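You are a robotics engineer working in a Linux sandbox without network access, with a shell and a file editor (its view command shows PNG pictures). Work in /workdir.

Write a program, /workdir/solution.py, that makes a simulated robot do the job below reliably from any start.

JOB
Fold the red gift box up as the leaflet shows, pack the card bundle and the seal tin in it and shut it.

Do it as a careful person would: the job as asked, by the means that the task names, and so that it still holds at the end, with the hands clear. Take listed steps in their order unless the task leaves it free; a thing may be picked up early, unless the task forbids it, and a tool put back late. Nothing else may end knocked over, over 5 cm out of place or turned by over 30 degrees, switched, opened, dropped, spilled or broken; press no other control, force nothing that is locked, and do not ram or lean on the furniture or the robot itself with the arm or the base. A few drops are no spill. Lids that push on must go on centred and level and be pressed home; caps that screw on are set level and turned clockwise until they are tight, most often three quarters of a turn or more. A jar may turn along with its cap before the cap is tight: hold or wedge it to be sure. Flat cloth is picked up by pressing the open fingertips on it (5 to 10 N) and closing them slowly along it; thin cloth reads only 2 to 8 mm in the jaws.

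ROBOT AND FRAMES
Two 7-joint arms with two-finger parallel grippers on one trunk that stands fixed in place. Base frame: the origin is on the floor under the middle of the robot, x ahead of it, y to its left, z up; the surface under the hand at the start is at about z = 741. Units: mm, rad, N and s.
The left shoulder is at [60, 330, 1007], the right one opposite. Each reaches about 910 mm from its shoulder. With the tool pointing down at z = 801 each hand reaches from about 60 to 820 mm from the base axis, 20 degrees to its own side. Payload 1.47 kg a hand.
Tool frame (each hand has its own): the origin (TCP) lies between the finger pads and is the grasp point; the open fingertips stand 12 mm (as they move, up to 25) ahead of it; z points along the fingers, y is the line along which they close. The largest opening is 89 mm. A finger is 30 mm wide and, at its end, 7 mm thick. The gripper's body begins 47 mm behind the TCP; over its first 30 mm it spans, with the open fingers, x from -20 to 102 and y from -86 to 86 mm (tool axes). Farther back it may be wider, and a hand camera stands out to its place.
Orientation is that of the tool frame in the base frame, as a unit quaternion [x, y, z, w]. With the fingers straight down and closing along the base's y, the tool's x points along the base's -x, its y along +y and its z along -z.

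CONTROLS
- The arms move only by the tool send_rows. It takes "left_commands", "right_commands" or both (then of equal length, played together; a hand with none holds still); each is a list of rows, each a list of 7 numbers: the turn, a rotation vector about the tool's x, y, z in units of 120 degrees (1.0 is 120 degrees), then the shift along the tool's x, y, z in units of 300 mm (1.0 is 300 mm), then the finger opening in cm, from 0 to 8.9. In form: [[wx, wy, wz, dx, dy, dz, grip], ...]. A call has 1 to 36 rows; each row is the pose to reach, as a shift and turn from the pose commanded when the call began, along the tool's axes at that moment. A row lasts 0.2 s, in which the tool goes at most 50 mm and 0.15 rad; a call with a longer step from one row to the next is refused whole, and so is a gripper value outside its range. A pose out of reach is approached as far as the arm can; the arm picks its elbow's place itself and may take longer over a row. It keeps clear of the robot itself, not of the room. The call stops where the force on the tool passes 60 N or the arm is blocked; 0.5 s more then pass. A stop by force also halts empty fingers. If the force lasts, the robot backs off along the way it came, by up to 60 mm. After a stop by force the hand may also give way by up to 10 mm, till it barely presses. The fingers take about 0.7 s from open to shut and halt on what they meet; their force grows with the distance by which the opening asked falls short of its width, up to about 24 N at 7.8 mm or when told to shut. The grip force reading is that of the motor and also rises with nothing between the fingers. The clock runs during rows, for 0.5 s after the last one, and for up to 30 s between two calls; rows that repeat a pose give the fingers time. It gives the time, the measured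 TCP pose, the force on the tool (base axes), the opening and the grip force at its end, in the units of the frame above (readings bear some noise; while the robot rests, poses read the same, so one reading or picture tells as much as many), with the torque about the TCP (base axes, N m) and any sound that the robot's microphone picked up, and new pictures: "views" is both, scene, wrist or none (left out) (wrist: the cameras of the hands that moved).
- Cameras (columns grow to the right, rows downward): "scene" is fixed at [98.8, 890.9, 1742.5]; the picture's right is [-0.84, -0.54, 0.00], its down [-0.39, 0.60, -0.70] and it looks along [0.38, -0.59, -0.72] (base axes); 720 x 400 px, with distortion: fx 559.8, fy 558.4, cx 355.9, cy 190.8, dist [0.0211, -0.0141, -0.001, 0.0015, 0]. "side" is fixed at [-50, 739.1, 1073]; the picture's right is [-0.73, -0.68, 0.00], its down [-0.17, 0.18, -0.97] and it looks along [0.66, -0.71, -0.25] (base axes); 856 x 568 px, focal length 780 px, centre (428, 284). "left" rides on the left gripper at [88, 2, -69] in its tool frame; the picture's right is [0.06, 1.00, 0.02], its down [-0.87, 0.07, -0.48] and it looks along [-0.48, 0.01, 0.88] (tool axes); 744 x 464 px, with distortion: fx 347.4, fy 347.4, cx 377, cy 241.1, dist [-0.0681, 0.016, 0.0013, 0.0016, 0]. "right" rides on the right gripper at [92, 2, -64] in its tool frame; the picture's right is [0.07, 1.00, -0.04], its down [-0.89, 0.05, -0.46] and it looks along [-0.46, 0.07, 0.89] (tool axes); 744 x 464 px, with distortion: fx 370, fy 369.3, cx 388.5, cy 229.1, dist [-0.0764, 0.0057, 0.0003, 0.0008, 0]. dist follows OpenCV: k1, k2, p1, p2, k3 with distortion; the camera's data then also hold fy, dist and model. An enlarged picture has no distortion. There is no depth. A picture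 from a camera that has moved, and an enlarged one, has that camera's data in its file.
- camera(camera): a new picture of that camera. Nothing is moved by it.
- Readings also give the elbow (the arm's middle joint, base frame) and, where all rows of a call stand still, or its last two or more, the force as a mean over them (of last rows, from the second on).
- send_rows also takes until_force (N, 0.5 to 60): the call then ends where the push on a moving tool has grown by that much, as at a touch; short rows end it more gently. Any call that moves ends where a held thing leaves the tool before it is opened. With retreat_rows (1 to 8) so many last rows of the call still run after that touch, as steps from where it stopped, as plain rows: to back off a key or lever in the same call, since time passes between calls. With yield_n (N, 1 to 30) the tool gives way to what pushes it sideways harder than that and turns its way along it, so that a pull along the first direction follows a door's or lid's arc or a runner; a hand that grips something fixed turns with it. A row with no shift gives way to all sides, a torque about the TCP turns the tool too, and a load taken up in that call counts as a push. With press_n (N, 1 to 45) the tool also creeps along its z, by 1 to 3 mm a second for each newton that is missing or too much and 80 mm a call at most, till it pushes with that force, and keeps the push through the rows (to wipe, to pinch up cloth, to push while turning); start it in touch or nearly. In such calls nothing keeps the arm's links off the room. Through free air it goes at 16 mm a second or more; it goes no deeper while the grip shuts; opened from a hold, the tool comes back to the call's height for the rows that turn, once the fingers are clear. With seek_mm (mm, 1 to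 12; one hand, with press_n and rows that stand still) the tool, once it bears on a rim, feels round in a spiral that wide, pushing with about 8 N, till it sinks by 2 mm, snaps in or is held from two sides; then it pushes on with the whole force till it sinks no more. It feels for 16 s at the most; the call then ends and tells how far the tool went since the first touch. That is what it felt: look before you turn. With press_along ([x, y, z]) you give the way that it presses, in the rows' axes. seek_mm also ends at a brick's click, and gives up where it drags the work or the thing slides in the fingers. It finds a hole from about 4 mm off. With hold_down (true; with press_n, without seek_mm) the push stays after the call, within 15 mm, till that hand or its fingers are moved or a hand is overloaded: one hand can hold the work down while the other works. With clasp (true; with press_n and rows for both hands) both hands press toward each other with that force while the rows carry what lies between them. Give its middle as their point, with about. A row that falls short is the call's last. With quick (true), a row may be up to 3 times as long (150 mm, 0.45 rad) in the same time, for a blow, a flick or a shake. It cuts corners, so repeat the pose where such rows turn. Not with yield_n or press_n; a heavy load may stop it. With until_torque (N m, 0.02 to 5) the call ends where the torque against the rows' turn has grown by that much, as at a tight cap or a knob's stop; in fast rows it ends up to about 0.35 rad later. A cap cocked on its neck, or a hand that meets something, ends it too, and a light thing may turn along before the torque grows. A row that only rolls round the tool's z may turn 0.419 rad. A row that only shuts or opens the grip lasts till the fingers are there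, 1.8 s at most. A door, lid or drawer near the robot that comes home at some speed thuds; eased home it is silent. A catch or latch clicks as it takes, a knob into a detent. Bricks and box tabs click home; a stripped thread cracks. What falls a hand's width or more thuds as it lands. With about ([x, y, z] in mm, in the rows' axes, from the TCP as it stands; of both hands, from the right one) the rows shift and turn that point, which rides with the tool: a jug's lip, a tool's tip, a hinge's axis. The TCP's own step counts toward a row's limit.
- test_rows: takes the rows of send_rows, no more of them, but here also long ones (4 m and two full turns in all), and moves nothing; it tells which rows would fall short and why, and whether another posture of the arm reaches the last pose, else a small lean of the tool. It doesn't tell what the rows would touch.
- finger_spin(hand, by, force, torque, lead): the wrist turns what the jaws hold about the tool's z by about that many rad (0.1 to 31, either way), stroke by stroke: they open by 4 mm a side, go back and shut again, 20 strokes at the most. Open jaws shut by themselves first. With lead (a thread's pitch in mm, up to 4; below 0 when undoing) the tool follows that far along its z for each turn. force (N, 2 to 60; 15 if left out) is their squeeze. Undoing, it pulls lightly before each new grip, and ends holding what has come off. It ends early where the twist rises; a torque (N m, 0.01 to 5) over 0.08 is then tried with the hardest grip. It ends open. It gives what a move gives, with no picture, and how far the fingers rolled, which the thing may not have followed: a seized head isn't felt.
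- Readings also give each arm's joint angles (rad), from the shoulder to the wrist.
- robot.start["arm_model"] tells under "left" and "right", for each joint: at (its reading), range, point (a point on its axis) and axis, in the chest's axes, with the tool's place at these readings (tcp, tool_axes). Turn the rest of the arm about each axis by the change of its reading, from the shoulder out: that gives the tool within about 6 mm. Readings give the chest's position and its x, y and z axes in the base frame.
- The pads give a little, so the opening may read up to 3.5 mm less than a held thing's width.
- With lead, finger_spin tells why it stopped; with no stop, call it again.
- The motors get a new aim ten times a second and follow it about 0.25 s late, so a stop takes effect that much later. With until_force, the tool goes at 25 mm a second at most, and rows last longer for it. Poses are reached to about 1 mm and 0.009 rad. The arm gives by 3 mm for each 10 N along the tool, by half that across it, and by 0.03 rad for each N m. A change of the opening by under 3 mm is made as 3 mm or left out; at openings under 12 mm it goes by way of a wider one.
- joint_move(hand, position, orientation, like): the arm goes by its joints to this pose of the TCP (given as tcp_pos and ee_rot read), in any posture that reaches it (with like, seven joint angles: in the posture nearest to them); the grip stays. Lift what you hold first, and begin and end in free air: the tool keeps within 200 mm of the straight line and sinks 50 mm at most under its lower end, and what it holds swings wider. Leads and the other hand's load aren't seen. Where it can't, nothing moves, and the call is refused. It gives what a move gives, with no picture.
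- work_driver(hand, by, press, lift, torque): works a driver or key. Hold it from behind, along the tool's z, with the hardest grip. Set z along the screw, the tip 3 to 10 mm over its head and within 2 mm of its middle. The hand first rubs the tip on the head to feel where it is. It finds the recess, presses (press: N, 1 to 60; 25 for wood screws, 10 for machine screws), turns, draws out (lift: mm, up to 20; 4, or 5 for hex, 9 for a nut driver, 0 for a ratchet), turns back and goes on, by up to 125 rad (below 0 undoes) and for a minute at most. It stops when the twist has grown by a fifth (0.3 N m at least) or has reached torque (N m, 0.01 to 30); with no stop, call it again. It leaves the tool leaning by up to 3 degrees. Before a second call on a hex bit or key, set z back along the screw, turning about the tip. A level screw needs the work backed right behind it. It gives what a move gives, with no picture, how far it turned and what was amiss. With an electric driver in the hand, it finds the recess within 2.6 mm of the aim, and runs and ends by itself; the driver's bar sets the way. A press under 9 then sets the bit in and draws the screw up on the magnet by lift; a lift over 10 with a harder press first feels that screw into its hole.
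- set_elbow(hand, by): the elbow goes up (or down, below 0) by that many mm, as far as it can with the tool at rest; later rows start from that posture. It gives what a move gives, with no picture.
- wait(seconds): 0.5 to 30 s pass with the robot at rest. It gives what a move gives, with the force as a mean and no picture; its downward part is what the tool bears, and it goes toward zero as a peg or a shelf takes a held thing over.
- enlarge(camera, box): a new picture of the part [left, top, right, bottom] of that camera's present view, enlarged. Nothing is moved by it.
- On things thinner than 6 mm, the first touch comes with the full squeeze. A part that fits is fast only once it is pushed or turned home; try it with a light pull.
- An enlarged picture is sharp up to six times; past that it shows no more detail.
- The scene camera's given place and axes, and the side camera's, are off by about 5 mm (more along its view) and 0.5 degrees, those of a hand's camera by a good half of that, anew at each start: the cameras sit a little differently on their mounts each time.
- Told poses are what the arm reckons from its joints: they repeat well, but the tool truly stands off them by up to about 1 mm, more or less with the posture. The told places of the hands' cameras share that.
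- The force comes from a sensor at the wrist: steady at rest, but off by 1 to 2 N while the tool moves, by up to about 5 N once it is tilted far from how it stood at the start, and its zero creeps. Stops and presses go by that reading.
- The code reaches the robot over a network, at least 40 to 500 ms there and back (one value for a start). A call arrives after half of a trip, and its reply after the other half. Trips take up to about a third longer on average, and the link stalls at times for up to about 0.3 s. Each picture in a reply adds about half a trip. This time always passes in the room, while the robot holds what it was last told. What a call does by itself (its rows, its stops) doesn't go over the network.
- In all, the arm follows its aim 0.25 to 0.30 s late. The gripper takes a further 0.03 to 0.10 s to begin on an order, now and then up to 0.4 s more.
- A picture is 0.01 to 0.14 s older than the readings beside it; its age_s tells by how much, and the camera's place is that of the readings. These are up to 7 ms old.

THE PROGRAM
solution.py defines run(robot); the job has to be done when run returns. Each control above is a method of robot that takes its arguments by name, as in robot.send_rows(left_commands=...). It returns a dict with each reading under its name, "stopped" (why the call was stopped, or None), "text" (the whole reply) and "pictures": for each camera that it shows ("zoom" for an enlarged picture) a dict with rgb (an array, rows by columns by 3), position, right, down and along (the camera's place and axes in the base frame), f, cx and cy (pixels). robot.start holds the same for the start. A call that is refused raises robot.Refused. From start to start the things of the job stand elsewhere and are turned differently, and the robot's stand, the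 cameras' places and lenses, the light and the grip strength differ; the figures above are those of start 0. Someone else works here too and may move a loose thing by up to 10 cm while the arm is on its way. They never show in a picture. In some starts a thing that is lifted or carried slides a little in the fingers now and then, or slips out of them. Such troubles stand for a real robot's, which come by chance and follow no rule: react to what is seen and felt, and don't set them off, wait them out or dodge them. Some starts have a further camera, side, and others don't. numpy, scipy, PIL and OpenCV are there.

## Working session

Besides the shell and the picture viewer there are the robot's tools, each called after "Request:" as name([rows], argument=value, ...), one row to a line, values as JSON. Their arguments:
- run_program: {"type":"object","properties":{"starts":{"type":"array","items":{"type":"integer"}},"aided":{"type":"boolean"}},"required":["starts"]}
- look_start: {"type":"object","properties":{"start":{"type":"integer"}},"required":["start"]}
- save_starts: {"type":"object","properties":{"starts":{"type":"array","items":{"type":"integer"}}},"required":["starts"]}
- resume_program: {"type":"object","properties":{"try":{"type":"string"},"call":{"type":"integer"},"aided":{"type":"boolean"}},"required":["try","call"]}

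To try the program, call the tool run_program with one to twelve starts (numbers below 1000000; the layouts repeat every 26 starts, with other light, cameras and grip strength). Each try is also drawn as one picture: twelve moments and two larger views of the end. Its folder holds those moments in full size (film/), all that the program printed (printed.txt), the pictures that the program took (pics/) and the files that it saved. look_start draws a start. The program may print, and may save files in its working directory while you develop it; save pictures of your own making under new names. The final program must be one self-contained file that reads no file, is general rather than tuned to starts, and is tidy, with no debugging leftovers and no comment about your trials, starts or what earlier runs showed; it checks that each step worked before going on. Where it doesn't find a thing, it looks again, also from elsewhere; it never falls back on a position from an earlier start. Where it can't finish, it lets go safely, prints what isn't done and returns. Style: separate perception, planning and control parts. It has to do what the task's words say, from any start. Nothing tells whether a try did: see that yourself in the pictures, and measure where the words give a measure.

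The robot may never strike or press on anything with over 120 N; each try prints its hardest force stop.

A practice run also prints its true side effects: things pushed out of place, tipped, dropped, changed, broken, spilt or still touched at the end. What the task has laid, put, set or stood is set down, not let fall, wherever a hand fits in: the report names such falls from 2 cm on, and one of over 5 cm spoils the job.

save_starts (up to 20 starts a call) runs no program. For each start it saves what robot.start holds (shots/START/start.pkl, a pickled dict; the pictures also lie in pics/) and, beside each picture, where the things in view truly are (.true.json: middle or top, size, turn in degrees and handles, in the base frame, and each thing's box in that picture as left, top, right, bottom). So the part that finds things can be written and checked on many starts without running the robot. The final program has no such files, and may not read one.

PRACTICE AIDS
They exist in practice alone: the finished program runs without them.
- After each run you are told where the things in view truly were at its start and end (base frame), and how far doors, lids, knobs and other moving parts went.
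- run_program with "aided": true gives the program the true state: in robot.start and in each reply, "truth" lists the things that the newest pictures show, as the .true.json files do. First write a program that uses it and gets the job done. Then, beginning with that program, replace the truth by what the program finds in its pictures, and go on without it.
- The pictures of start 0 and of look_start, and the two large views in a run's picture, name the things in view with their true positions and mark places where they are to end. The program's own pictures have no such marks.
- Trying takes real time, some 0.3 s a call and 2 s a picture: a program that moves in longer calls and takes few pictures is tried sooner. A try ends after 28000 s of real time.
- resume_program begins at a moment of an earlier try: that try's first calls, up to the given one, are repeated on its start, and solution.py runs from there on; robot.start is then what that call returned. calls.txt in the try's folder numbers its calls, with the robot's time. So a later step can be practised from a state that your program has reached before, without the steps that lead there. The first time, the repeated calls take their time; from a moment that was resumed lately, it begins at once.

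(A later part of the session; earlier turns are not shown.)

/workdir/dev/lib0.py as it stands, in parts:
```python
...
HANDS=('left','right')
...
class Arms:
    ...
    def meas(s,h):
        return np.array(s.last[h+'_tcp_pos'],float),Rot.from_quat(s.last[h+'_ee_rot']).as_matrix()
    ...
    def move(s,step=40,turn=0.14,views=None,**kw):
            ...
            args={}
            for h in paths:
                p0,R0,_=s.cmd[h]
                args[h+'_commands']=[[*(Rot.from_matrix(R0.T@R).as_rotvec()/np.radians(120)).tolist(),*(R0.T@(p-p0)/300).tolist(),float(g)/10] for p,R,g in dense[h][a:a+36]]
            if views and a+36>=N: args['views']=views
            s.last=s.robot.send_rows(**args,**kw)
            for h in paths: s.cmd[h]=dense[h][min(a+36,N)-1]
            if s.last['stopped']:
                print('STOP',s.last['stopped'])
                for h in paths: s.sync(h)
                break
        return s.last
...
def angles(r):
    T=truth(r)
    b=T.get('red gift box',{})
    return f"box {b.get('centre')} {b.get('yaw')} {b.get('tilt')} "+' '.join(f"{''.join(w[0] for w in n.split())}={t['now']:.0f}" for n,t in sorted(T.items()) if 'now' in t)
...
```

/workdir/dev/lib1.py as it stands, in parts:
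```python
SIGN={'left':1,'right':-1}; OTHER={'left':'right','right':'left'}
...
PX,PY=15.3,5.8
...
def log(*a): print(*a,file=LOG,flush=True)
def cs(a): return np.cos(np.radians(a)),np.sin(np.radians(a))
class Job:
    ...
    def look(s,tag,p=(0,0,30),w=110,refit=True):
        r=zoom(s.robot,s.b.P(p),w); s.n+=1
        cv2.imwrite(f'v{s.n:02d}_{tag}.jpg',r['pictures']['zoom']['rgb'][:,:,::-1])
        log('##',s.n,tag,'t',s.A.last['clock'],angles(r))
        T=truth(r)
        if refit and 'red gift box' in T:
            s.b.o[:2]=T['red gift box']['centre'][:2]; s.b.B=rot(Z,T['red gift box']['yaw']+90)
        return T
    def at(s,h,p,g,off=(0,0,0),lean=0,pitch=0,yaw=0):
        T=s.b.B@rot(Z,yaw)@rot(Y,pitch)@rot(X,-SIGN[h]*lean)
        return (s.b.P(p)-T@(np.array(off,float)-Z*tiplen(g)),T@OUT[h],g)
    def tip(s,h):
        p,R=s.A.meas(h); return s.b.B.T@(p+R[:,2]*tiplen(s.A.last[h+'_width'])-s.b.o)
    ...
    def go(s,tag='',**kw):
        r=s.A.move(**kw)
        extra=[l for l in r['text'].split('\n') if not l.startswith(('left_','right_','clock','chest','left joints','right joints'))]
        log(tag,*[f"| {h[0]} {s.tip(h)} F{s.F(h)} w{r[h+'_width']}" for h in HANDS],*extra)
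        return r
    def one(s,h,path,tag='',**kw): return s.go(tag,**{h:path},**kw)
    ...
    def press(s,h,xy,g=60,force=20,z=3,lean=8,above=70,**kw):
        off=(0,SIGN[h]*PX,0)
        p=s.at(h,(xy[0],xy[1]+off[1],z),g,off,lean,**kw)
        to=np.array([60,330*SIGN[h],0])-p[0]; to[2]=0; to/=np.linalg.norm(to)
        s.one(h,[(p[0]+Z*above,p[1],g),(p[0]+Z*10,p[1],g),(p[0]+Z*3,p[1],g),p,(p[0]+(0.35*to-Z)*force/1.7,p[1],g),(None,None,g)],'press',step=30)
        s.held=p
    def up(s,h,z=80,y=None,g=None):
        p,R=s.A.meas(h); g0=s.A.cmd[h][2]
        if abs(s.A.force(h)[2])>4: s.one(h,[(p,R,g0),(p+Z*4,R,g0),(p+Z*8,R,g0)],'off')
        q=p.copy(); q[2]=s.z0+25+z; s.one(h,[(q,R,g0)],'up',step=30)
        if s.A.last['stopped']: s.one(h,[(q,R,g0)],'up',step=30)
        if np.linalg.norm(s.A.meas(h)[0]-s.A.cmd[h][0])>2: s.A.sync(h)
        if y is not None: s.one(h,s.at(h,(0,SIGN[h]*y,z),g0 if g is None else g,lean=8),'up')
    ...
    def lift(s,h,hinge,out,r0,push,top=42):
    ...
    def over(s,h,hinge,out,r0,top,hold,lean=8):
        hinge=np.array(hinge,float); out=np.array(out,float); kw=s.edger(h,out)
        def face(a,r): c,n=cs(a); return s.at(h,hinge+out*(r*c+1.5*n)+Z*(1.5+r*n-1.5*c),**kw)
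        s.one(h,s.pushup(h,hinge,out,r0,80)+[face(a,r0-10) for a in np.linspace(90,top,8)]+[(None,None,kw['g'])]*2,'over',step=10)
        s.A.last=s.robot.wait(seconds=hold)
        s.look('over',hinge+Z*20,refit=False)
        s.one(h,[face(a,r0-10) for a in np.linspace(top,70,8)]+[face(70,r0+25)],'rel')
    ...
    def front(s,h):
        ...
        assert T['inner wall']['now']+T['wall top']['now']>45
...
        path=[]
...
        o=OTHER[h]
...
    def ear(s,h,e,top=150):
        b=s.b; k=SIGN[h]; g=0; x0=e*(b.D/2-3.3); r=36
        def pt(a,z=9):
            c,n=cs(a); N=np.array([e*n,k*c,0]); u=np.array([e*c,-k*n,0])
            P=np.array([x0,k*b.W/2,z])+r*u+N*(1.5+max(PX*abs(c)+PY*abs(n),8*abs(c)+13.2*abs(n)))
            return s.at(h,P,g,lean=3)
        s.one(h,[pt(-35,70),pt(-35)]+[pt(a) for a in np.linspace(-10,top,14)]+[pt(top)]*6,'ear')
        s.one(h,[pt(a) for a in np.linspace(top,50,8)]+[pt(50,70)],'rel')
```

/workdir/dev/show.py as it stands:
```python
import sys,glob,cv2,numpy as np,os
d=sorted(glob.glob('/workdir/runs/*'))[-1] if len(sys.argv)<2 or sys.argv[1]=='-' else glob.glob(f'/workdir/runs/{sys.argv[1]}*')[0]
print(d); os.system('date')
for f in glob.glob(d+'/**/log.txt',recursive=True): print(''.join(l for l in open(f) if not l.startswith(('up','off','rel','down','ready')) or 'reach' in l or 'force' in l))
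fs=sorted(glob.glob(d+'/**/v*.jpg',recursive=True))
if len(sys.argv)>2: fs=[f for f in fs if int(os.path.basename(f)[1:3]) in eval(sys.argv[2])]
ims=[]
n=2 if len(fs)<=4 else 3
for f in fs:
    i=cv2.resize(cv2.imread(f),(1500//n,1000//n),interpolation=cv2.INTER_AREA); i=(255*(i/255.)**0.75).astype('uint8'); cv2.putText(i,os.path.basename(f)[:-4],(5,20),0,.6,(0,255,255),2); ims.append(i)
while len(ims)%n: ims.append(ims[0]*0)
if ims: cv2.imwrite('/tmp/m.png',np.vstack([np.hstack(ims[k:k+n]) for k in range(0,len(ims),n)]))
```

```bash
cd /workdir/dev; python - <<'E'
s=open('lib1.py').read()
a=s.index("        def Q(z,g,x=x0-2.5)"); b=s.index("    def ear(")
s=s[:a]+'''        def Q(h,z,g,x=x0-2.5): return s.at(h,(x,SIGN[h]*48,z),g,(-g/2,0,0))
        path=[]
        for a in range(0,61,6):
            c,n=cs(a); gap=6.7+26*c+1.5*n+2.5
            path.append(Q(h,H+1.5-26*n+1.5*c,gap))
        s.one(h,path+[path[-1]],'arc'); s.look('arc',refit=False)
        o=OTHER[h]
        s.up(o,H+12)
        s.one(o,[Q(o,H+12,50,x0-6),Q(o,H+12,50,x0-6),Q(o,6,50,x0-6),Q(o,6,50,x0-6)],'straddle',step=15)
        s.one(o,[Q(o,6,g) for g in (46,42,38,34,30,30,30)],'30'); s.look('30',refit=False)
        s.one(h,[Q(h,H-18,34),Q(h,H-18,34),Q(h,H-18,40,x0-6),Q(h,8,40,x0-6)],'free')
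        s.go('both',**{k:[Q(k,8,g) for g in (34,30,26,22,18,14,14)] for k in HANDS}); s.look('14',refit=False)
        s.go('pinch',**{k:[s.at(k,(x0+3.3,SIGN[k]*48,8),0)]*4 for k in HANDS}); s.look('pinch',refit=False)
        s.go('open',**{k:[s.at(k,(x0+3.3,SIGN[k]*48,8),30)]*4+[s.at(k,(x0+3.3,SIGN[k]*48,70),30)] for k in HANDS})
'''+s[b:]
open('lib1.py','w').write(s)
E
cat > e5.py <<'E'
def run(robot):
    J=Job(robot,(48,741)); b=J.b; A=J.A
    J.front('left'); T=J.look('front')
    assert T['front wall']['now']>80
    for h in HANDS:
        o=OTHER[h]
        J.up(h,y=150,g=0); J.press(o,(-10,-SIGN[h]*48),40,12)
        J.ear(h,1,157); J.look('ear')
    J.up('left')
E
cat lib0.py lib1.py e5.py > ../solution.py
```

```text
(no output)
```

Request:
resume_program(try="011_start0", call=42, aided=true)

```text
start 0: the program crashed; ended at 190 s after 32 calls; force stops 0; side effects: none; picture: runs/018_start0/film.png
truly, at the start (base frame, mm): red gift box middle [456.0, 4.0, 743.0], turned -108.0 degrees; card bundle middle [396.0, 317.0, 749.0], turned -128.0 degrees; red gift box inside top [458.0, 4.0, 744.0], turned -108.0 degrees; seal tin middle [467.0, -189.0, 749.0], turned -96.0 degrees; red gift box right side middle [422.0, -102.0, 743.0], turned to 0.0 degrees (shut 90.0, open 0.0); red gift box right back ear middle [511.0, -131.0, 743.0], turned to 0.0 degrees (shut 90.0, open 0.0); red gift box right front ear middle [329.0, -72.0, 743.0], turned to -0.0 degrees (shut 90.0, open 0.0); red gift box right lid wing middle [602.0, -149.0, 743.0], turned to 0.0 degrees (shut 90.0, open 0.0); red gift box left front ear middle [397.0, 141.0, 743.0], turned to -0.0 degrees (shut 90.0, open 0.0); red gift box back wall middle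 [546.0, -25.0, 743.0], turned to -0.0 degrees (shut 90.0, open 0.0); red gift box left side middle [491.0, 111.0, 743.0], turned to 0.0 degrees (shut 90.0, open 0.0); red gift box front wall middle [367.0, 33.0, 743.0], turned to -0.0 degrees (shut 90.0, open 0.0); red gift box wall top middle [341.0, 42.0, 743.0], turned to -0.0 degrees (shut 90.0, open 0.0); red gift box lid middle [630.0, -52.0, 743.0], turned to 0.0 degrees (shut 90.0, open 0.0); red gift box left back ear middle [580.0, 82.0, 743.0], turned to 0.0 degrees (shut 90.0, open 0.0); red gift box inner wall middle [315.0, 50.0, 743.0], turned to 0.0 degrees (shut 90.0, open 0.0)
truly, at the end (base frame, mm): red gift box middle [453.0, 27.0, 743.0], turned -98.0 degrees; card bundle middle [396.0, 317.0, 749.0], turned -128.0 degrees; red gift box inside top [455.0, 26.0, 744.0], turned -98.0 degrees; seal tin middle [467.0, -189.0, 749.0], turned -96.0 degrees; red gift box right front ear middle [376.0, -22.0, 769.0], turned to 84.2 degrees (shut 90.0, open 0.0); red gift box inner wall middle [378.0, 37.0, 793.0], turned to 57.5 degrees (shut 90.0, open 0.0); red gift box left front ear middle [391.0, 95.0, 769.0], turned to 83.4 degrees (shut 90.0, open 0.0); red gift box wall top middle [355.0, 40.0, 783.0], turned to 54.0 degrees (shut 90.0, open 0.0); red gift box front wall middle [369.0, 38.0, 761.0], turned to 50.9 degrees (shut 90.0, open 0.0); red gift box right side middle [441.0, -62.0, 767.0], turned to 86.0 degrees (shut 90.0, open 0.0); red gift box left side middle [465.0, 116.0, 767.0], turned to 85.0 degrees (shut 90.0, open 0.0); red gift box right back ear middle [533.0, -79.0, 766.0], turned to -9.5 degrees (shut 90.0, open 0.0); red gift box left back ear middle [558.0, 107.0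, 766.0], turned to -7.3 degrees (shut 90.0, open 0.0); red gift box back wall middle [546.0, 14.0, 743.0], turned to 0.2 degrees (shut 90.0, open 0.0); red gift box lid middle [634.0, 2.0, 743.0], turned to -0.2 degrees (shut 90.0, open 0.0); red gift box right lid wing middle [623.0, -98.0, 743.0], turned to 0.1 degrees (shut 90.0, open 0.0)
truly, parts that move: red gift box right side turns from 90 (shut) to 0 (open) degrees: 0 at the start, 0 to 90.1 on the way, 86 at the end; red gift box right back ear turns from 90 (shut) to 0 (open) degrees: 0 at the start, -9.6 to 0 on the way, -9.5 at the end; red gift box right front ear turns from 90 (shut) to 0 (open) degrees: -0 at the start, -0 to 106.8 on the way, 84.2 at the end; red gift box right lid wing turns from 90 (shut) to 0 (open) degrees: 0 at the start, 0 to 0.1 on the way, 0.1 at the end; red gift box left front ear turns from 90 (shut) to 0 (open) degrees: -0 at the start, -0 to 107 on the way, 83.4 at the end; red gift box back wall turns from 90 (shut) to 0 (open) degrees: -0 at the start, -0 to 0.2 on the way, 0.2 at the end; red gift box left side turns from 90 (shut) to 0 (open) degrees: 0 at the start, 0 to 90 on the way, 85 at the end; red gift box front wall turns from 90 (shut) to 0 (open) degrees: -0 at the start, -0 to 92.8 on the way, 50.9 at the end
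STOP stopped in row 1 (right hand): the held thing left the tool; the commanded pose is now the measured one
STOP stopped in row 3 (right hand): the held thing left the tool; the commanded pose is now the measured one
STOP stopped in row 14 (left hand): the held thing left the tool; the commanded pose is now the measured one
STOP stopped in row 6 (right hand): the held thing left the tool; the commanded pose is now the measured one
Traceback (most recent call last):
  File "solution.py", line 216, in run
    assert T['front wall']['now']>80
           ^^^^^^^^^^^^^^^^^^^^^^^^^
AssertionError
```

```bash
cd /workdir; python dev/show.py - "range(5,14)" | tail -22
```

```text
a50 | l [-133.6   93.5   63.3] F[-4.8  8.1  1.6] w0.0 | r [ 10.7 -49.5   4.3] F[-2.8 -4.7 27.3] w63.5
a92 | l [-74.   94.3  86.2] F[-1.9  8.7  5.1] w0.0 | r [ 10.9 -49.6   4.3] F[-2.9 -4.9 27.1] w63.5
## 1 swung t 151.8 box [459.0, 20.0, 743.0] -105.0 0 bw=0 fw=39 iw=1 lbe=-7 lfe=78 llw=0 ls=80 l=-0 rbe=-10 rfe=77 rlw=0 rs=80 wt=1
press | l [-129.5  106.9   64.7] F[ 0.3 -0.  -0.1] w0.0 | r [ 62.7 -47.7   4.7] F[-2.4 -0.8 17.4] w41.2
## 2 held t 157.1 box [457.0, 17.0, 743.0] -105.0 0 bw=0 fw=39 iw=1 lbe=-7 lfe=78 llw=0 ls=80 l=0 rbe=-10 rfe=77 rlw=0 rs=80 wt=1
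raise | l [-116.5   48.3   89.8] F[-0.7  0.5  0.1] w44.0 | r [ 62.7 -44.4   4.7] F[-2.5 -0.7 17.9] w41.5
## 3 raise t 160.5 box [457.0, 17.0, 743.0] -105.0 0 bw=0 fw=80 iw=4 lbe=-7 lfe=87 llw=0 ls=78 l=0 rbe=-10 rfe=87 rlw=0 rs=78 wt=5
roll | l [-56.2  47.7  63. ] F[0.6 0.3 6. ] w44.8 | r [ 62.8 -44.3   4.7] F[-2.2 -0.6 17.8] w41.5
## 4 roll t 163.4 box [457.0, 17.0, 743.0] -105.0 0 bw=0 fw=93 iw=14 lbe=-7 lfe=107 llw=0 ls=80 l=0 rbe=-10 rfe=107 rlw=0 rs=80 wt=54
arc | l [-53.4  47.2  49. ] F[-10.2   6.6  40.6] w28.0 | r [ 62.7 -44.4   4.7] F[-1.8 -0.3 17. ] w41.2
## 5 arc t 167.2 box [458.0, 17.0, 743.0] -105.0 0 bw=0 fw=91 iw=23 lbe=-7 lfe=103 llw=0 ls=88 l=0 rbe=-10 rfe=103 rlw=0 rs=88 wt=74
straddle | l [-63.7  49.8  39.4] F[-0.3  0.7  1.1] w23.5 | r [-43.3 -43.5  21. ] F[-0.8 -0.7  4.7] w54.5 stopped in row 14 (left hand): the held thing left the tool; the commanded pose is now the measured one
30 | l [-68.1  48.7  38. ] F[-10.4   2.3   2. ] w24.0 | r [-46.3 -44.5  15.9] F[13.4  0.2 12.7] w49.2
## 6 30 t 176.0 box [467.0, 29.0, 743.0] -94.0 0 bw=0 fw=89 iw=63 lbe=-7 lfe=90 ls=90 l=0 rbe=-10 rfe=90 rlw=0 rs=90 wt=96
free | l [-65.5  47.1  20.3] F[-17.1   1.5   8.3] w40.0 | r [-45.3 -45.7  15.2] F[17.6  4.2  9. ] w49.2
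both | l [-71.   46.1  21. ] F[-13.6  -1.3   8.5] w25.2 | r [-54.7 -46.2  15.6] F[15.3  0.3 10.3] w48.0
## 7 14 t 180.3 box [460.0, 30.0, 743.0] -94.0 0 bw=0 fw=89 iw=82 lbe=-7 lfe=90 ls=89 l=-0 rbe=-10 rfe=90 rlw=0 rs=89 wt=84
pinch | l [-71.7  46.3  20.9] F[-13.7   0.7   9.5] w22.5 | r [-55.5 -46.   14.7] F[16.2 -1.1 10.4] w44.5
## 8 pinch t 182.6 box [460.0, 30.0, 743.0] -94.0 0 bw=0 fw=90 iw=97 lbe=-7 lfe=91 ls=89 l=-0 rbe=-10 rfe=90 rlw=0 rs=89 wt=72
open | l [-77.5  46.6  77.5] F[0.  0.3 0. ] w29.5 | r [-59.4 -49.8  69.5] F[ 0.3 -0.1 -0.2] w29.5 stopped in row 6 (right hand): the held thing left the tool; the commanded pose is now the measured one
## 9 front t 190.1 box [453.0, 27.0, 743.0] -98.0 0 bw=0 fw=51 iw=58 lbe=-7 lfe=83 llw=0 ls=85 l=-0 rbe=-10 rfe=84 rlw=0 rs=86 wt=54
```

View /tmp/m.png

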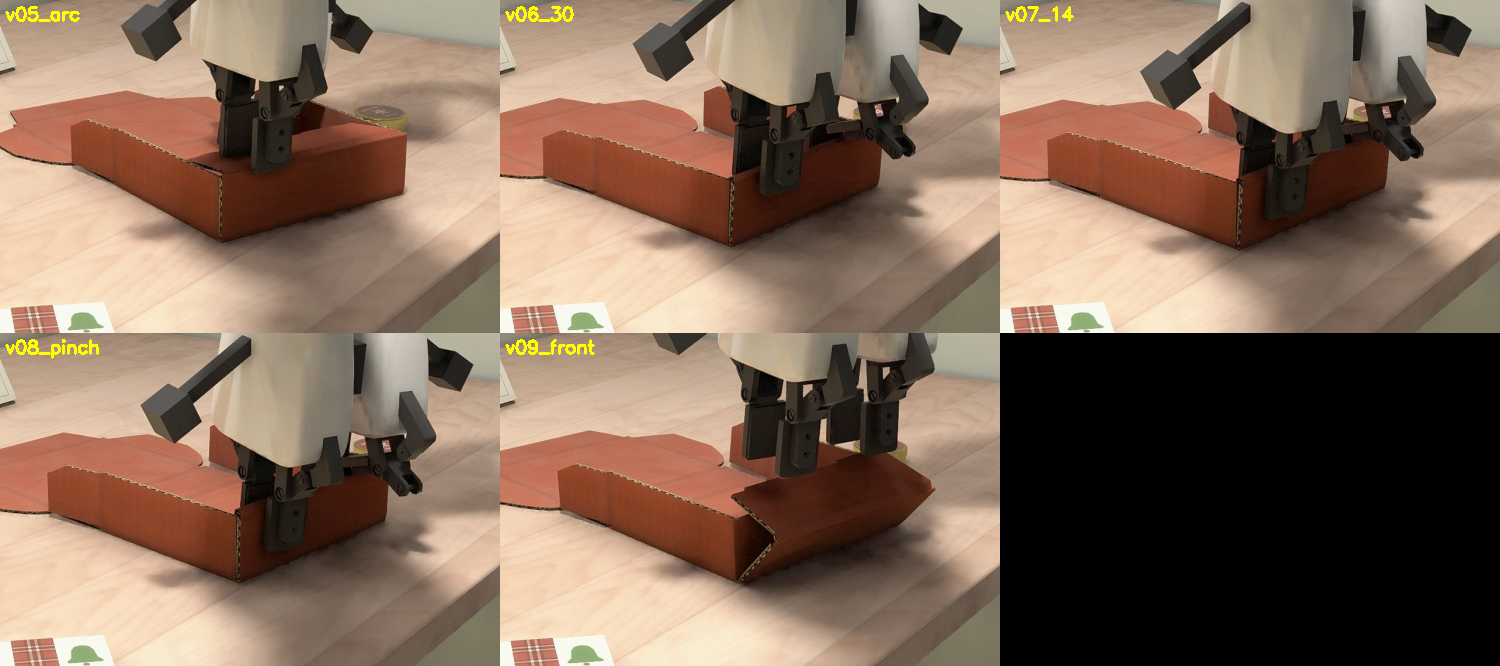

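```bash
cd /workdir/dev; python - <<'E'
s=open('lib1.py').read()
a=s.index("        def Q(h,z,g"); b=s.index("    def ear(")
s=s[:a]+'''        def Q(h,z,xo,xi): return s.at(h,(x0+(xo+xi)/2,SIGN[h]*48,z),max(0,xi-xo))
        t=s.tip(h); r=np.hypot(t[0]+g/2+PY-x0,t[2]-H-1.5)-14.5; log('r',r)
        path=[]
        for a in range(0,61,5):
            c,n=cs(a)
            path.append(Q(h,H+1.5-r*n+1.5*c-3.5*c,np.interp(a,[20,35],[-8,-1.5]),6.7+r*c+1.5*n))
        s.one(h,path[:7]+[path[6]],'arc30'); s.look('arc30',refit=False)
        s.one(h,path[7:]+[path[-1]],'arc'); s.look('arc',refit=False)
        o=OTHER[h]
        s.one(h,[(*s.A.meas(h),s.A.cmd[h][2])],'relax')
        s.up(o,H+12); s.look('free',refit=False)
        s.one(o,[Q(o,H+12,-15,50)]*2+[Q(o,6,-15,50)]*2,'straddle',step=15)
        s.one(o,[Q(o,6,-5,40),Q(o,6,-2,34),Q(o,6,-2,30),Q(o,6,-2,30),Q(o,6,-2,30)],'30'); s.look('30',refit=False)
        z=s.tip(h)[2]
        s.one(h,[Q(h,z,-4,28),Q(h,z,-6,34),Q(h,z,-8,42),Q(h,z,-8,42),Q(h,6,-8,42),Q(h,6,-8,42),Q(h,6,-2,34),Q(h,6,-2,30)],'free')
        s.go('both',**{k:[Q(k,z,-1.5,g) for z,g in ((6,26),(6,22),(6.5,18),(7,14),(7,14))] for k in HANDS}); s.look('14',refit=False)
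        s.go('pinch',**{k:[Q(k,8,3.3,3.3)]*4 for k in HANDS}); s.look('pinch',refit=False)
        s.go('seat',**{k:[Q(k,4,3.3,3.3)]*2 for k in HANDS}); s.look('seat',refit=False)
        s.go('open',**{k:[Q(k,7,-12,18)]*4+[Q(k,70,-12,18)] for k in HANDS})
'''+s[b:]
s=s.replace("log('##',s.n,tag,'t',s.A.last['clock'],angles(r))","""a=angles(r).replace(', 743.0]',']').replace('.0','').split(); old=getattr(s,'old',[]); s.old=a
        log('##',s.n,tag,'t',s.A.last['clock'],*a[1:5],*[x for x in a[5:] if x not in old])""")
open('lib1.py','w').write(s)
s=open('lib0.py').read()
s=s.replace("""={t['now']:.0f}\"""","""={round(t['now'])}\"""").replace("                print('STOP',s.last['stopped'])\n","")
open('lib0.py','w').write(s)
E
cat lib0.py lib1.py e5.py > ../solution.py
```

```text
(no output)
```

Request:
resume_program(try="011_start0", call=42, aided=true)

```text
start 0: the program ran to its end; ended at 219 s after 53 calls; force stops 0; side effects: none; picture: runs/019_start0/film.png
truly, at the start (base frame, mm): red gift box middle [456.0, 4.0, 743.0], turned -108.0 degrees; card bundle middle [396.0, 317.0, 749.0], turned -128.0 degrees; red gift box inside top [458.0, 4.0, 744.0], turned -108.0 degrees; seal tin middle [467.0, -189.0, 749.0], turned -96.0 degrees; red gift box right side middle [422.0, -102.0, 743.0], turned to 0.0 degrees (shut 90.0, open 0.0); red gift box right back ear middle [511.0, -131.0, 743.0], turned to 0.0 degrees (shut 90.0, open 0.0); red gift box right front ear middle [329.0, -72.0, 743.0], turned to -0.0 degrees (shut 90.0, open 0.0); red gift box right lid wing middle [602.0, -149.0, 743.0], turned to 0.0 degrees (shut 90.0, open 0.0); red gift box left front ear middle [397.0, 141.0, 743.0], turned to -0.0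 degrees (shut 90.0, open 0.0); red gift box back wall middle [546.0, -25.0, 743.0], turned to -0.0 degrees (shut 90.0, open 0.0); red gift box left side middle [491.0, 111.0, 743.0], turned to 0.0 degrees (shut 90.0, open 0.0); red gift box front wall middle [367.0, 33.0, 743.0], turned to -0.0 degrees (shut 90.0, open 0.0); red gift box wall top middle [341.0, 42.0, 743.0], turned to -0.0 degrees (shut 90.0, open 0.0); red gift box lid middle [630.0, -52.0, 743.0], turned to 0.0 degrees (shut 90.0, open 0.0); red gift box left back ear middle [580.0, 82.0, 743.0], turned to 0.0 degrees (shut 90.0, open 0.0); red gift box inner wall middle [315.0, 50.0, 743.0], turned to 0.0 degrees (shut 90.0, open 0.0)
truly, at the end (base frame, mm): red gift box middle [461.0, 27.0, 743.0], turned -95.0 degrees; card bundle middle [396.0, 317.0, 749.0], turned -128.0 degrees; red gift box inside top [463.0, 27.0, 744.0], turned -95.0 degrees; seal tin middle [467.0, -189.0, 749.0], turned -96.0 degrees; red gift box right back ear middle [525.0, -40.0, 767.0], turned to 86.1 degrees (shut 90.0, open 0.0); red gift box left side middle [468.0, 115.0, 767.0], turned to 88.7 degrees (shut 90.0, open 0.0); red gift box wall top middle [395.0, 32.0, 791.0], turned to 79.0 degrees (shut 90.0, open 0.0); red gift box left front ear middle [399.0, 89.0, 767.0], turned to 89.6 degrees (shut 90.0, open 0.0); red gift box left back ear middle [536.0, 83.0, 767.0], turned to 83.4 degrees (shut 90.0, open 0.0); red gift box inner wall middle [398.0, 32.0, 768.0], turned to 99.9 degrees (shut 90.0, open 0.0); red gift box back wall middle [555.0, 20.0, 743.0], turned to -0.0 degrees (shut 90.0, open 0.0); red gift box front wall middle [391.0, 33.0, 767.0], turned to 89.5 degrees (shut 90.0, open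 0.0); red gift box right side middle [454.0, -61.0, 767.0], turned to 88.7 degrees (shut 90.0, open 0.0); red gift box right lid wing middle [638.0, -89.0, 743.0], turned to 0.0 degrees (shut 90.0, open 0.0); red gift box lid middle [644.0, 13.0, 743.0], turned to 0.0 degrees (shut 90.0, open 0.0); red gift box right front ear middle [390.0, -25.0, 767.0], turned to 89.6 degrees (shut 90.0, open 0.0)
truly, parts that move: red gift box right side turns from 90 (shut) to 0 (open) degrees: 0 at the start, 0 to 90.2 on the way, 88.7 at the end; red gift box right back ear turns from 90 (shut) to 0 (open) degrees: 0 at the start, -9.6 to 158.6 on the way, 86.1 at the end; red gift box right front ear turns from 90 (shut) to 0 (open) degrees: -0 at the start, -0 to 106.9 on the way, 89.6 at the end; red gift box right lid wing turns from 90 (shut) to 0 (open) degrees: 0 at the start, 0 to 0 on the way, 0 at the end; red gift box left front ear turns from 90 (shut) to 0 (open) degrees: -0 at the start, -0 to 107.1 on the way, 89.6 at the end; red gift box back wall turns from 90 (shut) to 0 (open) degrees: -0 at the start, -0.5 to -0 on the way, -0 at the end; red gift box left side turns from 90 (shut) to 0 (open) degrees: 0 at the start, 0 to 90.2 on the way, 88.7 at the end; red gift box front wall turns from 90 (shut) to 0 (open) degrees: -0 at the start, -0 to 92.7 on the way, 89.5 at the end
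```

```bash
cd /workdir; python dev/show.py - "(5,6,8,9,10,12,13,14)" | tail -n +12
```

```text
## 3 raise t 160.5 [458, 18] -105 0 fw=80 iw=4 lfe=87 ls=78 rfe=87 rs=78 wt=5
roll | l [-56.2  47.6  62.9] F[0.5 0.1 6.1] w44.8 | r [ 63.  -45.4   4.7] F[-1.7 -1.3 17.7] w41.5
## 4 roll t 163.4 [458, 18] -105 0 fw=93 iw=14 lfe=107 ls=80 rfe=107 rs=80 wt=55
r 29.19856563139323
arc30 | l [-52.2  47.5  37.8] F[-1.1  2.   8.3] w38.0 | r [ 63.  -45.4   4.7] F[-1.5 -1.  17.7] w41.5
## 5 arc30 t 165.8 [458, 18] -105 0 fw=90 iw=15 lfe=91 ls=90 rfe=91 rs=90 wt=98
arc | l [-57.3  47.4  28.9] F[-1.2  0.4  0.5] w25.2 | r [ 63.1 -45.6   5.2] F[ 0.2 -0.5  2.1] w40.0 stopped in row 7 (left hand): the held thing left the tool; the commanded pose is now the measured one
## 6 arc t 168.7 [458, 18] -105 0 iw=43 lfe=90 rfe=90
## 7 free t 171.8 [458, 18] -105 0
straddle | l [-64.9  47.7  23.9] F[-13.3   1.1  -3.5] w23.5 | r [-42.1 -46.5  12.8] F[14.1 -0.9  8.6] w65.2
30 | l [-65.6  46.7  24.2] F[-15.7   0.3   0.1] w26.5 | r [-45.8 -48.3   9.3] F[16.2 -0.4  2.7] w34.5
## 8 30 t 177.1 [462, 26] -95 0 iw=59 wt=97
free | l [-60.5  44.3   8.1] F[-18.    0.    8.1] w33.5 | r [-44.5 -51.3   6.8] F[19.2 -1.5  0.1] w34.8
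both | l [-69.8  44.3   8.8] F[-20.1  -0.8   9.1] w18.5 | r [-53.6 -50.4   7.1] F[18.2 -1.3 -0.5] w19.2
## 9 14 t 181.3 [462, 26] -95 0 iw=108 ls=88 rs=89 wt=69
pinch | l [-72.   44.5   8.5] F[-20.3  -0.4   7.7] w17.5 | r [-56.6 -49.7   6.5] F[20.5  0.9 -3.2] w18.5
## 10 pinch t 182.9 [461, 27] -95 0 llw=0 wt=72
seat | l [-71.5  44.7   8.4] F[-22.6   0.5  16. ] w17.5 | r [-56.2 -49.4   6.6] F[18.  -3.5  4.4] w18.0
## 11 seat t 184.2 [461, 27] -95 0
open | l [-73.7  45.7  68.7] F[-22.3   0.5   5.2] w30.5 | r [-55.8 -52.3  67.7] F[22.3 -0.6 -5.8] w29.5
## 12 front t 186.3 [461, 26] -95 0 iw=102 llw=0 ls=89 wt=77
press | l [  3.3 149.5  84.8] F[-0.2 -0.4  0.1] w0.0 | r [ -8.8 -49.1   4.7] F[-2.4 -1.5 12.8] w40.5
ear | l [44.8 57.5 12.5] F[ 0.7 -0.6  0.1] w0.0 | r [ -8.7 -49.1   4.7] F[-2.3 -1.6 12.8] w40.5
## 13 ear t 200.8 [461, 27] -95 0 iw=100 lbe=83 wt=78
press | l [-5.7 47.4  5.9] F[ 1.  -1.6  5.2] w40.5 | r [   0.4 -150.1   79.8] F[ 0.  -0.2  0. ] w0.0
ear | l [-6.1 47.9  5.8] F[ 0.1 -0.7  5.8] w40.5 | r [ 41.  -57.8   9.2] F[-0.3  1.1  0.2] w0.0
## 14 ear t 215.9 [461, 27] -95 0 rbe=86 rlw=0 wt=79
```

View /tmp/m.png

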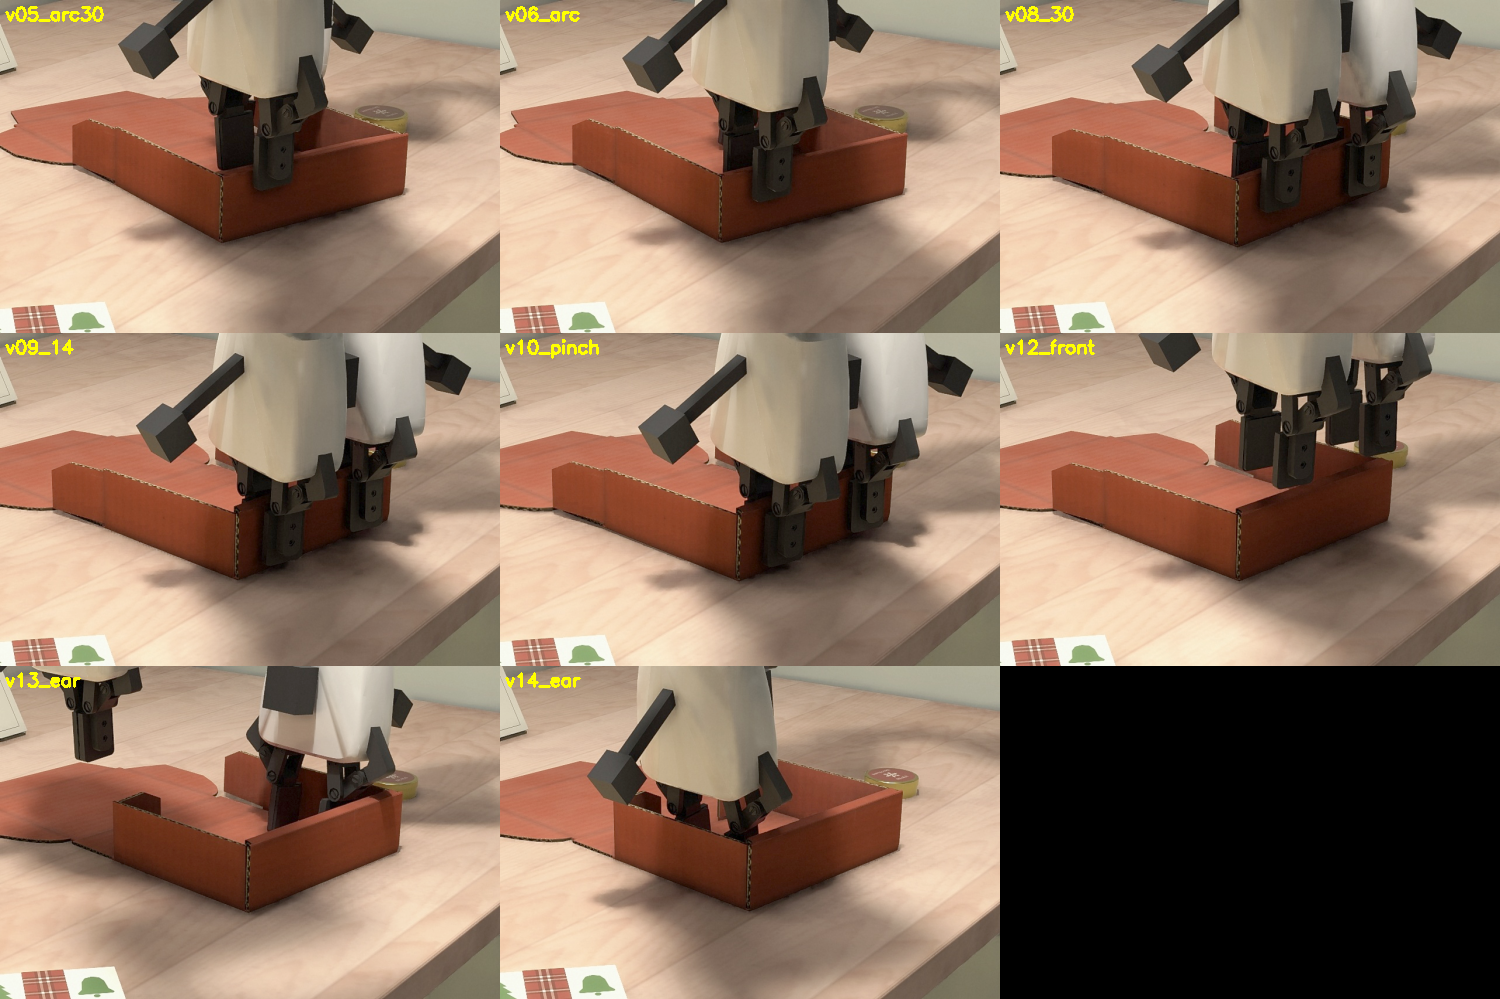

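```bash
cd /workdir/dev; tail -3 ../runs/019_start0/calls.txt; cat > e6.py <<'E'
def run(robot):
    J=Job(robot,(48,741)); b=J.b; A=J.A; H=b.H; x0=-b.D/2
    J.look('start')
    J.up('right',y=170,g=0)
    h='left'
    J.one(h,[J.at(h,(x0+5,0,z),0) for z in (80,80,80,80,H+8,H+4)],'over')
    J.one(h,[J.at(h,(x0+3.5,1.5,H-5),0)]*3,'seat',step=2); J.look('seat')
    J.one(h,[J.at(h,(x0+3.3,0,H+12),0)],'up')
    J.one(h,[J.at(h,(x0+3.3,0,H+12),30)]*3+[J.at(h,(x0+3.3,0,18),30)]+[J.at(h,(x0+3.3,0,18),0)]*3,'pinch')
    b.o[:2]=400,30; b.B=np.eye(3)
    J.one(h,[J.at(h,(x0+3.3,0,18.5),0)]*2,'drag',step=10,turn=.05)
    J.one(h,[J.at(h,(x0+3.3,0,18.5),30)]*3+[J.at(h,(x0+3.3,0,80),30)],'open'); J.look('dragged',(120,0,20),140)
    xl=b.D/2+H; yw=b.W/2-4.5; xt=xl+b.D-9.6
    def away(h):
        J.up(h); J.one(h,J.at(h,(xl+80,SIGN[h]*160,80),0,lean=8),'up')
    for h in HANDS:
        o=OTHER[h]; k=SIGN[h]
        away(h)
        J.press(o,(xl+80,-k*40),60,28,lean=14)
        J.lift(h,(xl+85,k*yw,0),k*Y,40,12); J.look('lifted',(180,0,20))
        J.over(h,(xl+85,k*yw,0),k*Y,40,170,1); J.look('wing',(180,0,20))
    J.up('right')
    J.lift('right',(xt,-45,0),X,40,14); J.look('lifted',(180,0,20))
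    J.over('right',(xt,-45,0),X,40,175,6); J.look('tuck',(180,0,20))
    J.up('right'); J.up('left')
E
cat lib0.py lib1.py e6.py > ../solution.py
```

```text
93 216.1 s enlarge
94 217.4 s send_rows
95 218.6 s send_rows
```

Request:
resume_program(try="019_start0", call=95, aided=true)

```text
start 0: the program ran to its end; ended at 324 s after 59 calls; force stops 0; side effects: none; picture: runs/020_start0/film.png
truly, at the start (base frame, mm): red gift box middle [456.0, 4.0, 743.0], turned -108.0 degrees; card bundle middle [396.0, 317.0, 749.0], turned -128.0 degrees; red gift box inside top [458.0, 4.0, 744.0], turned -108.0 degrees; seal tin middle [467.0, -189.0, 749.0], turned -96.0 degrees; red gift box right side middle [422.0, -102.0, 743.0], turned to 0.0 degrees (shut 90.0, open 0.0); red gift box right back ear middle [511.0, -131.0, 743.0], turned to 0.0 degrees (shut 90.0, open 0.0); red gift box right front ear middle [329.0, -72.0, 743.0], turned to -0.0 degrees (shut 90.0, open 0.0); red gift box right lid wing middle [602.0, -149.0, 743.0], turned to 0.0 degrees (shut 90.0, open 0.0); red gift box left front ear middle [397.0, 141.0, 743.0], turned to -0.0 degrees (shut 90.0, open 0.0); red gift box back wall middle [546.0, -25.0, 743.0], turned to -0.0 degrees (shut 90.0, open 0.0); red gift box left side middle [491.0, 111.0, 743.0], turned to 0.0 degrees (shut 90.0, open 0.0); red gift box front wall middle [367.0, 33.0, 743.0], turned to -0.0 degrees (shut 90.0, open 0.0); red gift box wall top middle [341.0, 42.0, 743.0], turned to -0.0 degrees (shut 90.0, open 0.0); red gift box lid middle [630.0, -52.0, 743.0], turned to 0.0 degrees (shut 90.0, open 0.0); red gift box left back ear middle [580.0, 82.0, 743.0], turned to 0.0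 degrees (shut 90.0, open 0.0); red gift box inner wall middle [315.0, 50.0, 743.0], turned to 0.0 degrees (shut 90.0, open 0.0)
truly, at the end (base frame, mm): red gift box middle [398.0, 36.0, 743.0], turned -92.0 degrees; card bundle middle [396.0, 317.0, 749.0], turned -128.0 degrees; red gift box inside top [399.0, 36.0, 744.0], turned -92.0 degrees; seal tin middle [467.0, -189.0, 749.0], turned -96.0 degrees; red gift box left lid wing middle [586.0, 112.0, 760.0], turned to 91.9 degrees (shut 90.0, open 0.0); red gift box lid flap middle [655.0, 26.0, 759.0], turned to 56.8 degrees (shut 90.0, open 0.0); red gift box lid middle [580.0, 29.0, 743.0], turned to 0.0 degrees (shut 90.0, open 0.0); red gift box right lid wing middle [579.0, -72.0, 745.0], turned to 8.6 degrees (shut 90.0, open 0.0); red gift box left back ear middle [470.0, 95.0, 767.0], turned to 83.3 degrees (shut 90.0, open 0.0); red gift box back wall middle [491.0, 33.0, 743.0], turned to -0.0 degrees (shut 90.0, open 0.0); red gift box right back ear middle [463.0, -28.0, 767.0], turned to 86.1 degrees (shut 90.0, open 0.0); red gift box left side middle [401.0, 125.0, 767.0], turned to 88.8 degrees (shut 90.0, open 0.0); red gift box right side middle [394.0, -52.0, 767.0], turned to 88.8 degrees (shut 90.0, open 0.0); red gift box wall top middle [331.0, 39.0, 791.0], turned to 81.3 degrees (shut 90.0, open 0.0); red gift box inner wall middle [334.0, 39.0, 768.0], turned to 97.8 degrees (shut 90.0, open 0.0); red gift box left front ear middle [333.0, 96.0, 767.0], turned to 89.6 degrees (shut 90.0, open 0.0)
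truly, parts that move: red gift box right side turns from 90 (shut) to 0 (open) degrees: 0 at the start, 0 to 90.2 on the way, 88.8 at the end; red gift box right back ear turns from 90 (shut) to 0 (open) degrees: 0 at the start, -9.6 to 158.6 on the way, 86.1 at the end; red gift box right front ear turns from 90 (shut) to 0 (open) degrees: -0 at the start, -0 to 106.9 on the way, 89.6 at the end; red gift box right lid wing turns from 90 (shut) to 0 (open) degrees: 0 at the start, 0 to 25.5 on the way, 8.6 at the end; red gift box left front ear turns from 90 (shut) to 0 (open) degrees: -0 at the start, -0 to 107.1 on the way, 89.6 at the end; red gift box back wall turns from 90 (shut) to 0 (open) degrees: -0 at the start, -0.5 to 0.1 on the way, -0 at the end; red gift box left side turns from 90 (shut) to 0 (open) degrees: 0 at the start, 0 to 90.2 on the way, 88.8 at the end; red gift box front wall turns from 90 (shut) to 0 (open) degrees: -0 at the start, -0 to 92.7 on the way, 89.5 at the end
```

```bash
cd /workdir; python dev/show.py - "(2,3,4,5,6,9,10,11,12)"
```

```text
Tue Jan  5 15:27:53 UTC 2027
/workdir/runs/020_start0
## 1 start t 218.6 [461, 27] -95 0 bw=0 fw=90 iw=100 lbe=83 lfe=90 ls=89 l=0 rbe=86 rfe=90 rlw=0 rs=89 wt=79
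over | l [-64.3  -0.4  52.9] F[0.1 0.5 0.3] w0.0 | r [   0.3 -168.7   79.9] F[-0.3  0.1  0.1] w0.0
seat | l [-63.6  -0.6  51.8] F[-1.5  2.8 14. ] w0.0 | r [   0.1 -168.8   80. ] F[-0.3 -0.  -0.1] w0.0 heard: click, click
## 2 seat t 226.5 [461, 27] -95 0 iw=98 lfe=91 rfe=91 wt=81
pinch | l [-66.2  -0.5  18. ] F[0.3 0.1 0. ] w9.5 | r [   0.3 -168.7   79.9] F[-0.4  0.1 -0.2] w0.0
drag | l [-66.4  -0.6  18.8] F[0.2 0.1 0.2] w9.5 | r [  46.6 -171.1   79.8] F[-0.4 -0.1  0.2] w0.0
open | l [-66.2  -0.4  80.4] F[ 0.4  0.2 -0.5] w29.5 | r [  46.6 -171.1   79.8] F[-0.3 -0.1 -0.2] w0.0
## 3 dragged t 235.1 [400, 30] -90 0 lfe=90 rfe=90
press | l [197.9 160.2  80.3] F[-0.2 -0.4  0.1] w0.0 | r [198.1 -40.2   6.2] F[-2.6 -0.8 20. ] w62.5
pre | l [202.9 138.5   0.9] F[-2.1  9.2  4.2] w0.0 | r [198.2 -40.2   6.2] F[-3.4 -1.4 20.6] w62.5
a4 | l [202.9 138.5   0.9] F[-0.1  8.4  0.7] w0.0 | r [198.3 -40.2   6.1] F[-3.7 -1.4 20.4] w62.5
a20 | l [203.6 137.3   7.9] F[ 0.4 10.2 -1.8] w0.0 | r [198.5 -40.8   6.1] F[-3.4 -1.9 20.7] w62.5
a42 | l [204.3 132.9  17.9] F[ 0.4 13.4  1.1] w0.0 | r [198.7 -41.9   5.8] F[-3.1 -3.7 20.8] w62.5
## 4 lifted t 253.9 [401, 29] -90 0 llw=9 lf=0
over | l [204.2  68.4  12.1] F[0.4 1.2 2.8] w0.0 | r [197.7 -41.1   5.9] F[-2.7 -3.  20.6] w62.5
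## 5 over t 260.8 [401, 29] -90 0 llw=164
## 6 wing t 263.6 [401, 29] -90 0 llw=92
press | l [198.   40.4   6.8] F[-3.5  0.5 22.8] w63.2 | r [ 197.  -159.9   80.6] F[0.1 0.2 0. ] w0.0
pre | l [198.   40.4   6.8] F[-3.4  0.3 22.7] w63.2 | r [ 202.5 -137.9    0.6] F[-1.2 -7.2  2.2] w0.0
a4 | l [198.1  40.5   6.8] F[-3.5  0.8 22.7] w63.2 | r [ 202.9 -137.9    1.2] F[ 0.4 -6.5 -0.3] w0.0
a20 | l [198.3  40.7   6.8] F[-3.2  0.8 22.7] w63.2 | r [ 203.6 -136.8    8.1] F[  0.9 -10.   -1.6] w0.0
a42 | l [198.6  42.4   6.9] F[-3.   2.1 22.9] w63.5 | r [ 204.4 -132.1   17.9] F[  0.2 -12.6   0.9] w0.0
## 7 lifted t 282.2 [402, 30] -90 0 lfe=90 rlw=9
over | l [197.6  41.4   6.9] F[-3.3  2.  23. ] w63.5 | r [202.3 -69.6   8.7] F[ 0.3 -0.3  0.2] w0.0
## 8 over t 289.1 [402, 30] -90 0 rfe=90
## 9 wing t 291.7 [402, 30] -90 0 wt=81
pre | l [196.9  40.6   7. ] F[-3.8  1.8 23.4] w63.5 | r [249.7 -47.1   5.7] F[ 8.   0.1 -0.2] w71.5
a4 | l [196.8  40.5   7. ] F[-3.9  1.6 23.3] w63.5 | r [249.3 -47.1   7.9] F[ 8.1  0.1 -0.3] w71.5
a20 | l [196.4  39.9   6.7] F[-4.   1.4 23.6] w63.5 | r [245.8 -48.   15.6] F[10.  -0.1 -0.3] w72.0
a42 | l [196.3  39.8   6.7] F[-3.9  1.4 23.7] w63.5 | r [240.2 -48.2  25.5] F[ 9.8 -0.6  2.9] w72.5
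## 10 lifted t 304.9 [400, 33] -91 0 lf=14
over | l [195.6  38.7   6.4] F[-8.9  1.  23.7] w62.8 | r [203.4 -46.9  33.4] F[16.5 -2.9 21.4] w76.5
## 11 over t 316.8 [398, 35] -92 0 lf=98
## 12 tuck t 320.3 [398, 36] -92 0 lf=57
```

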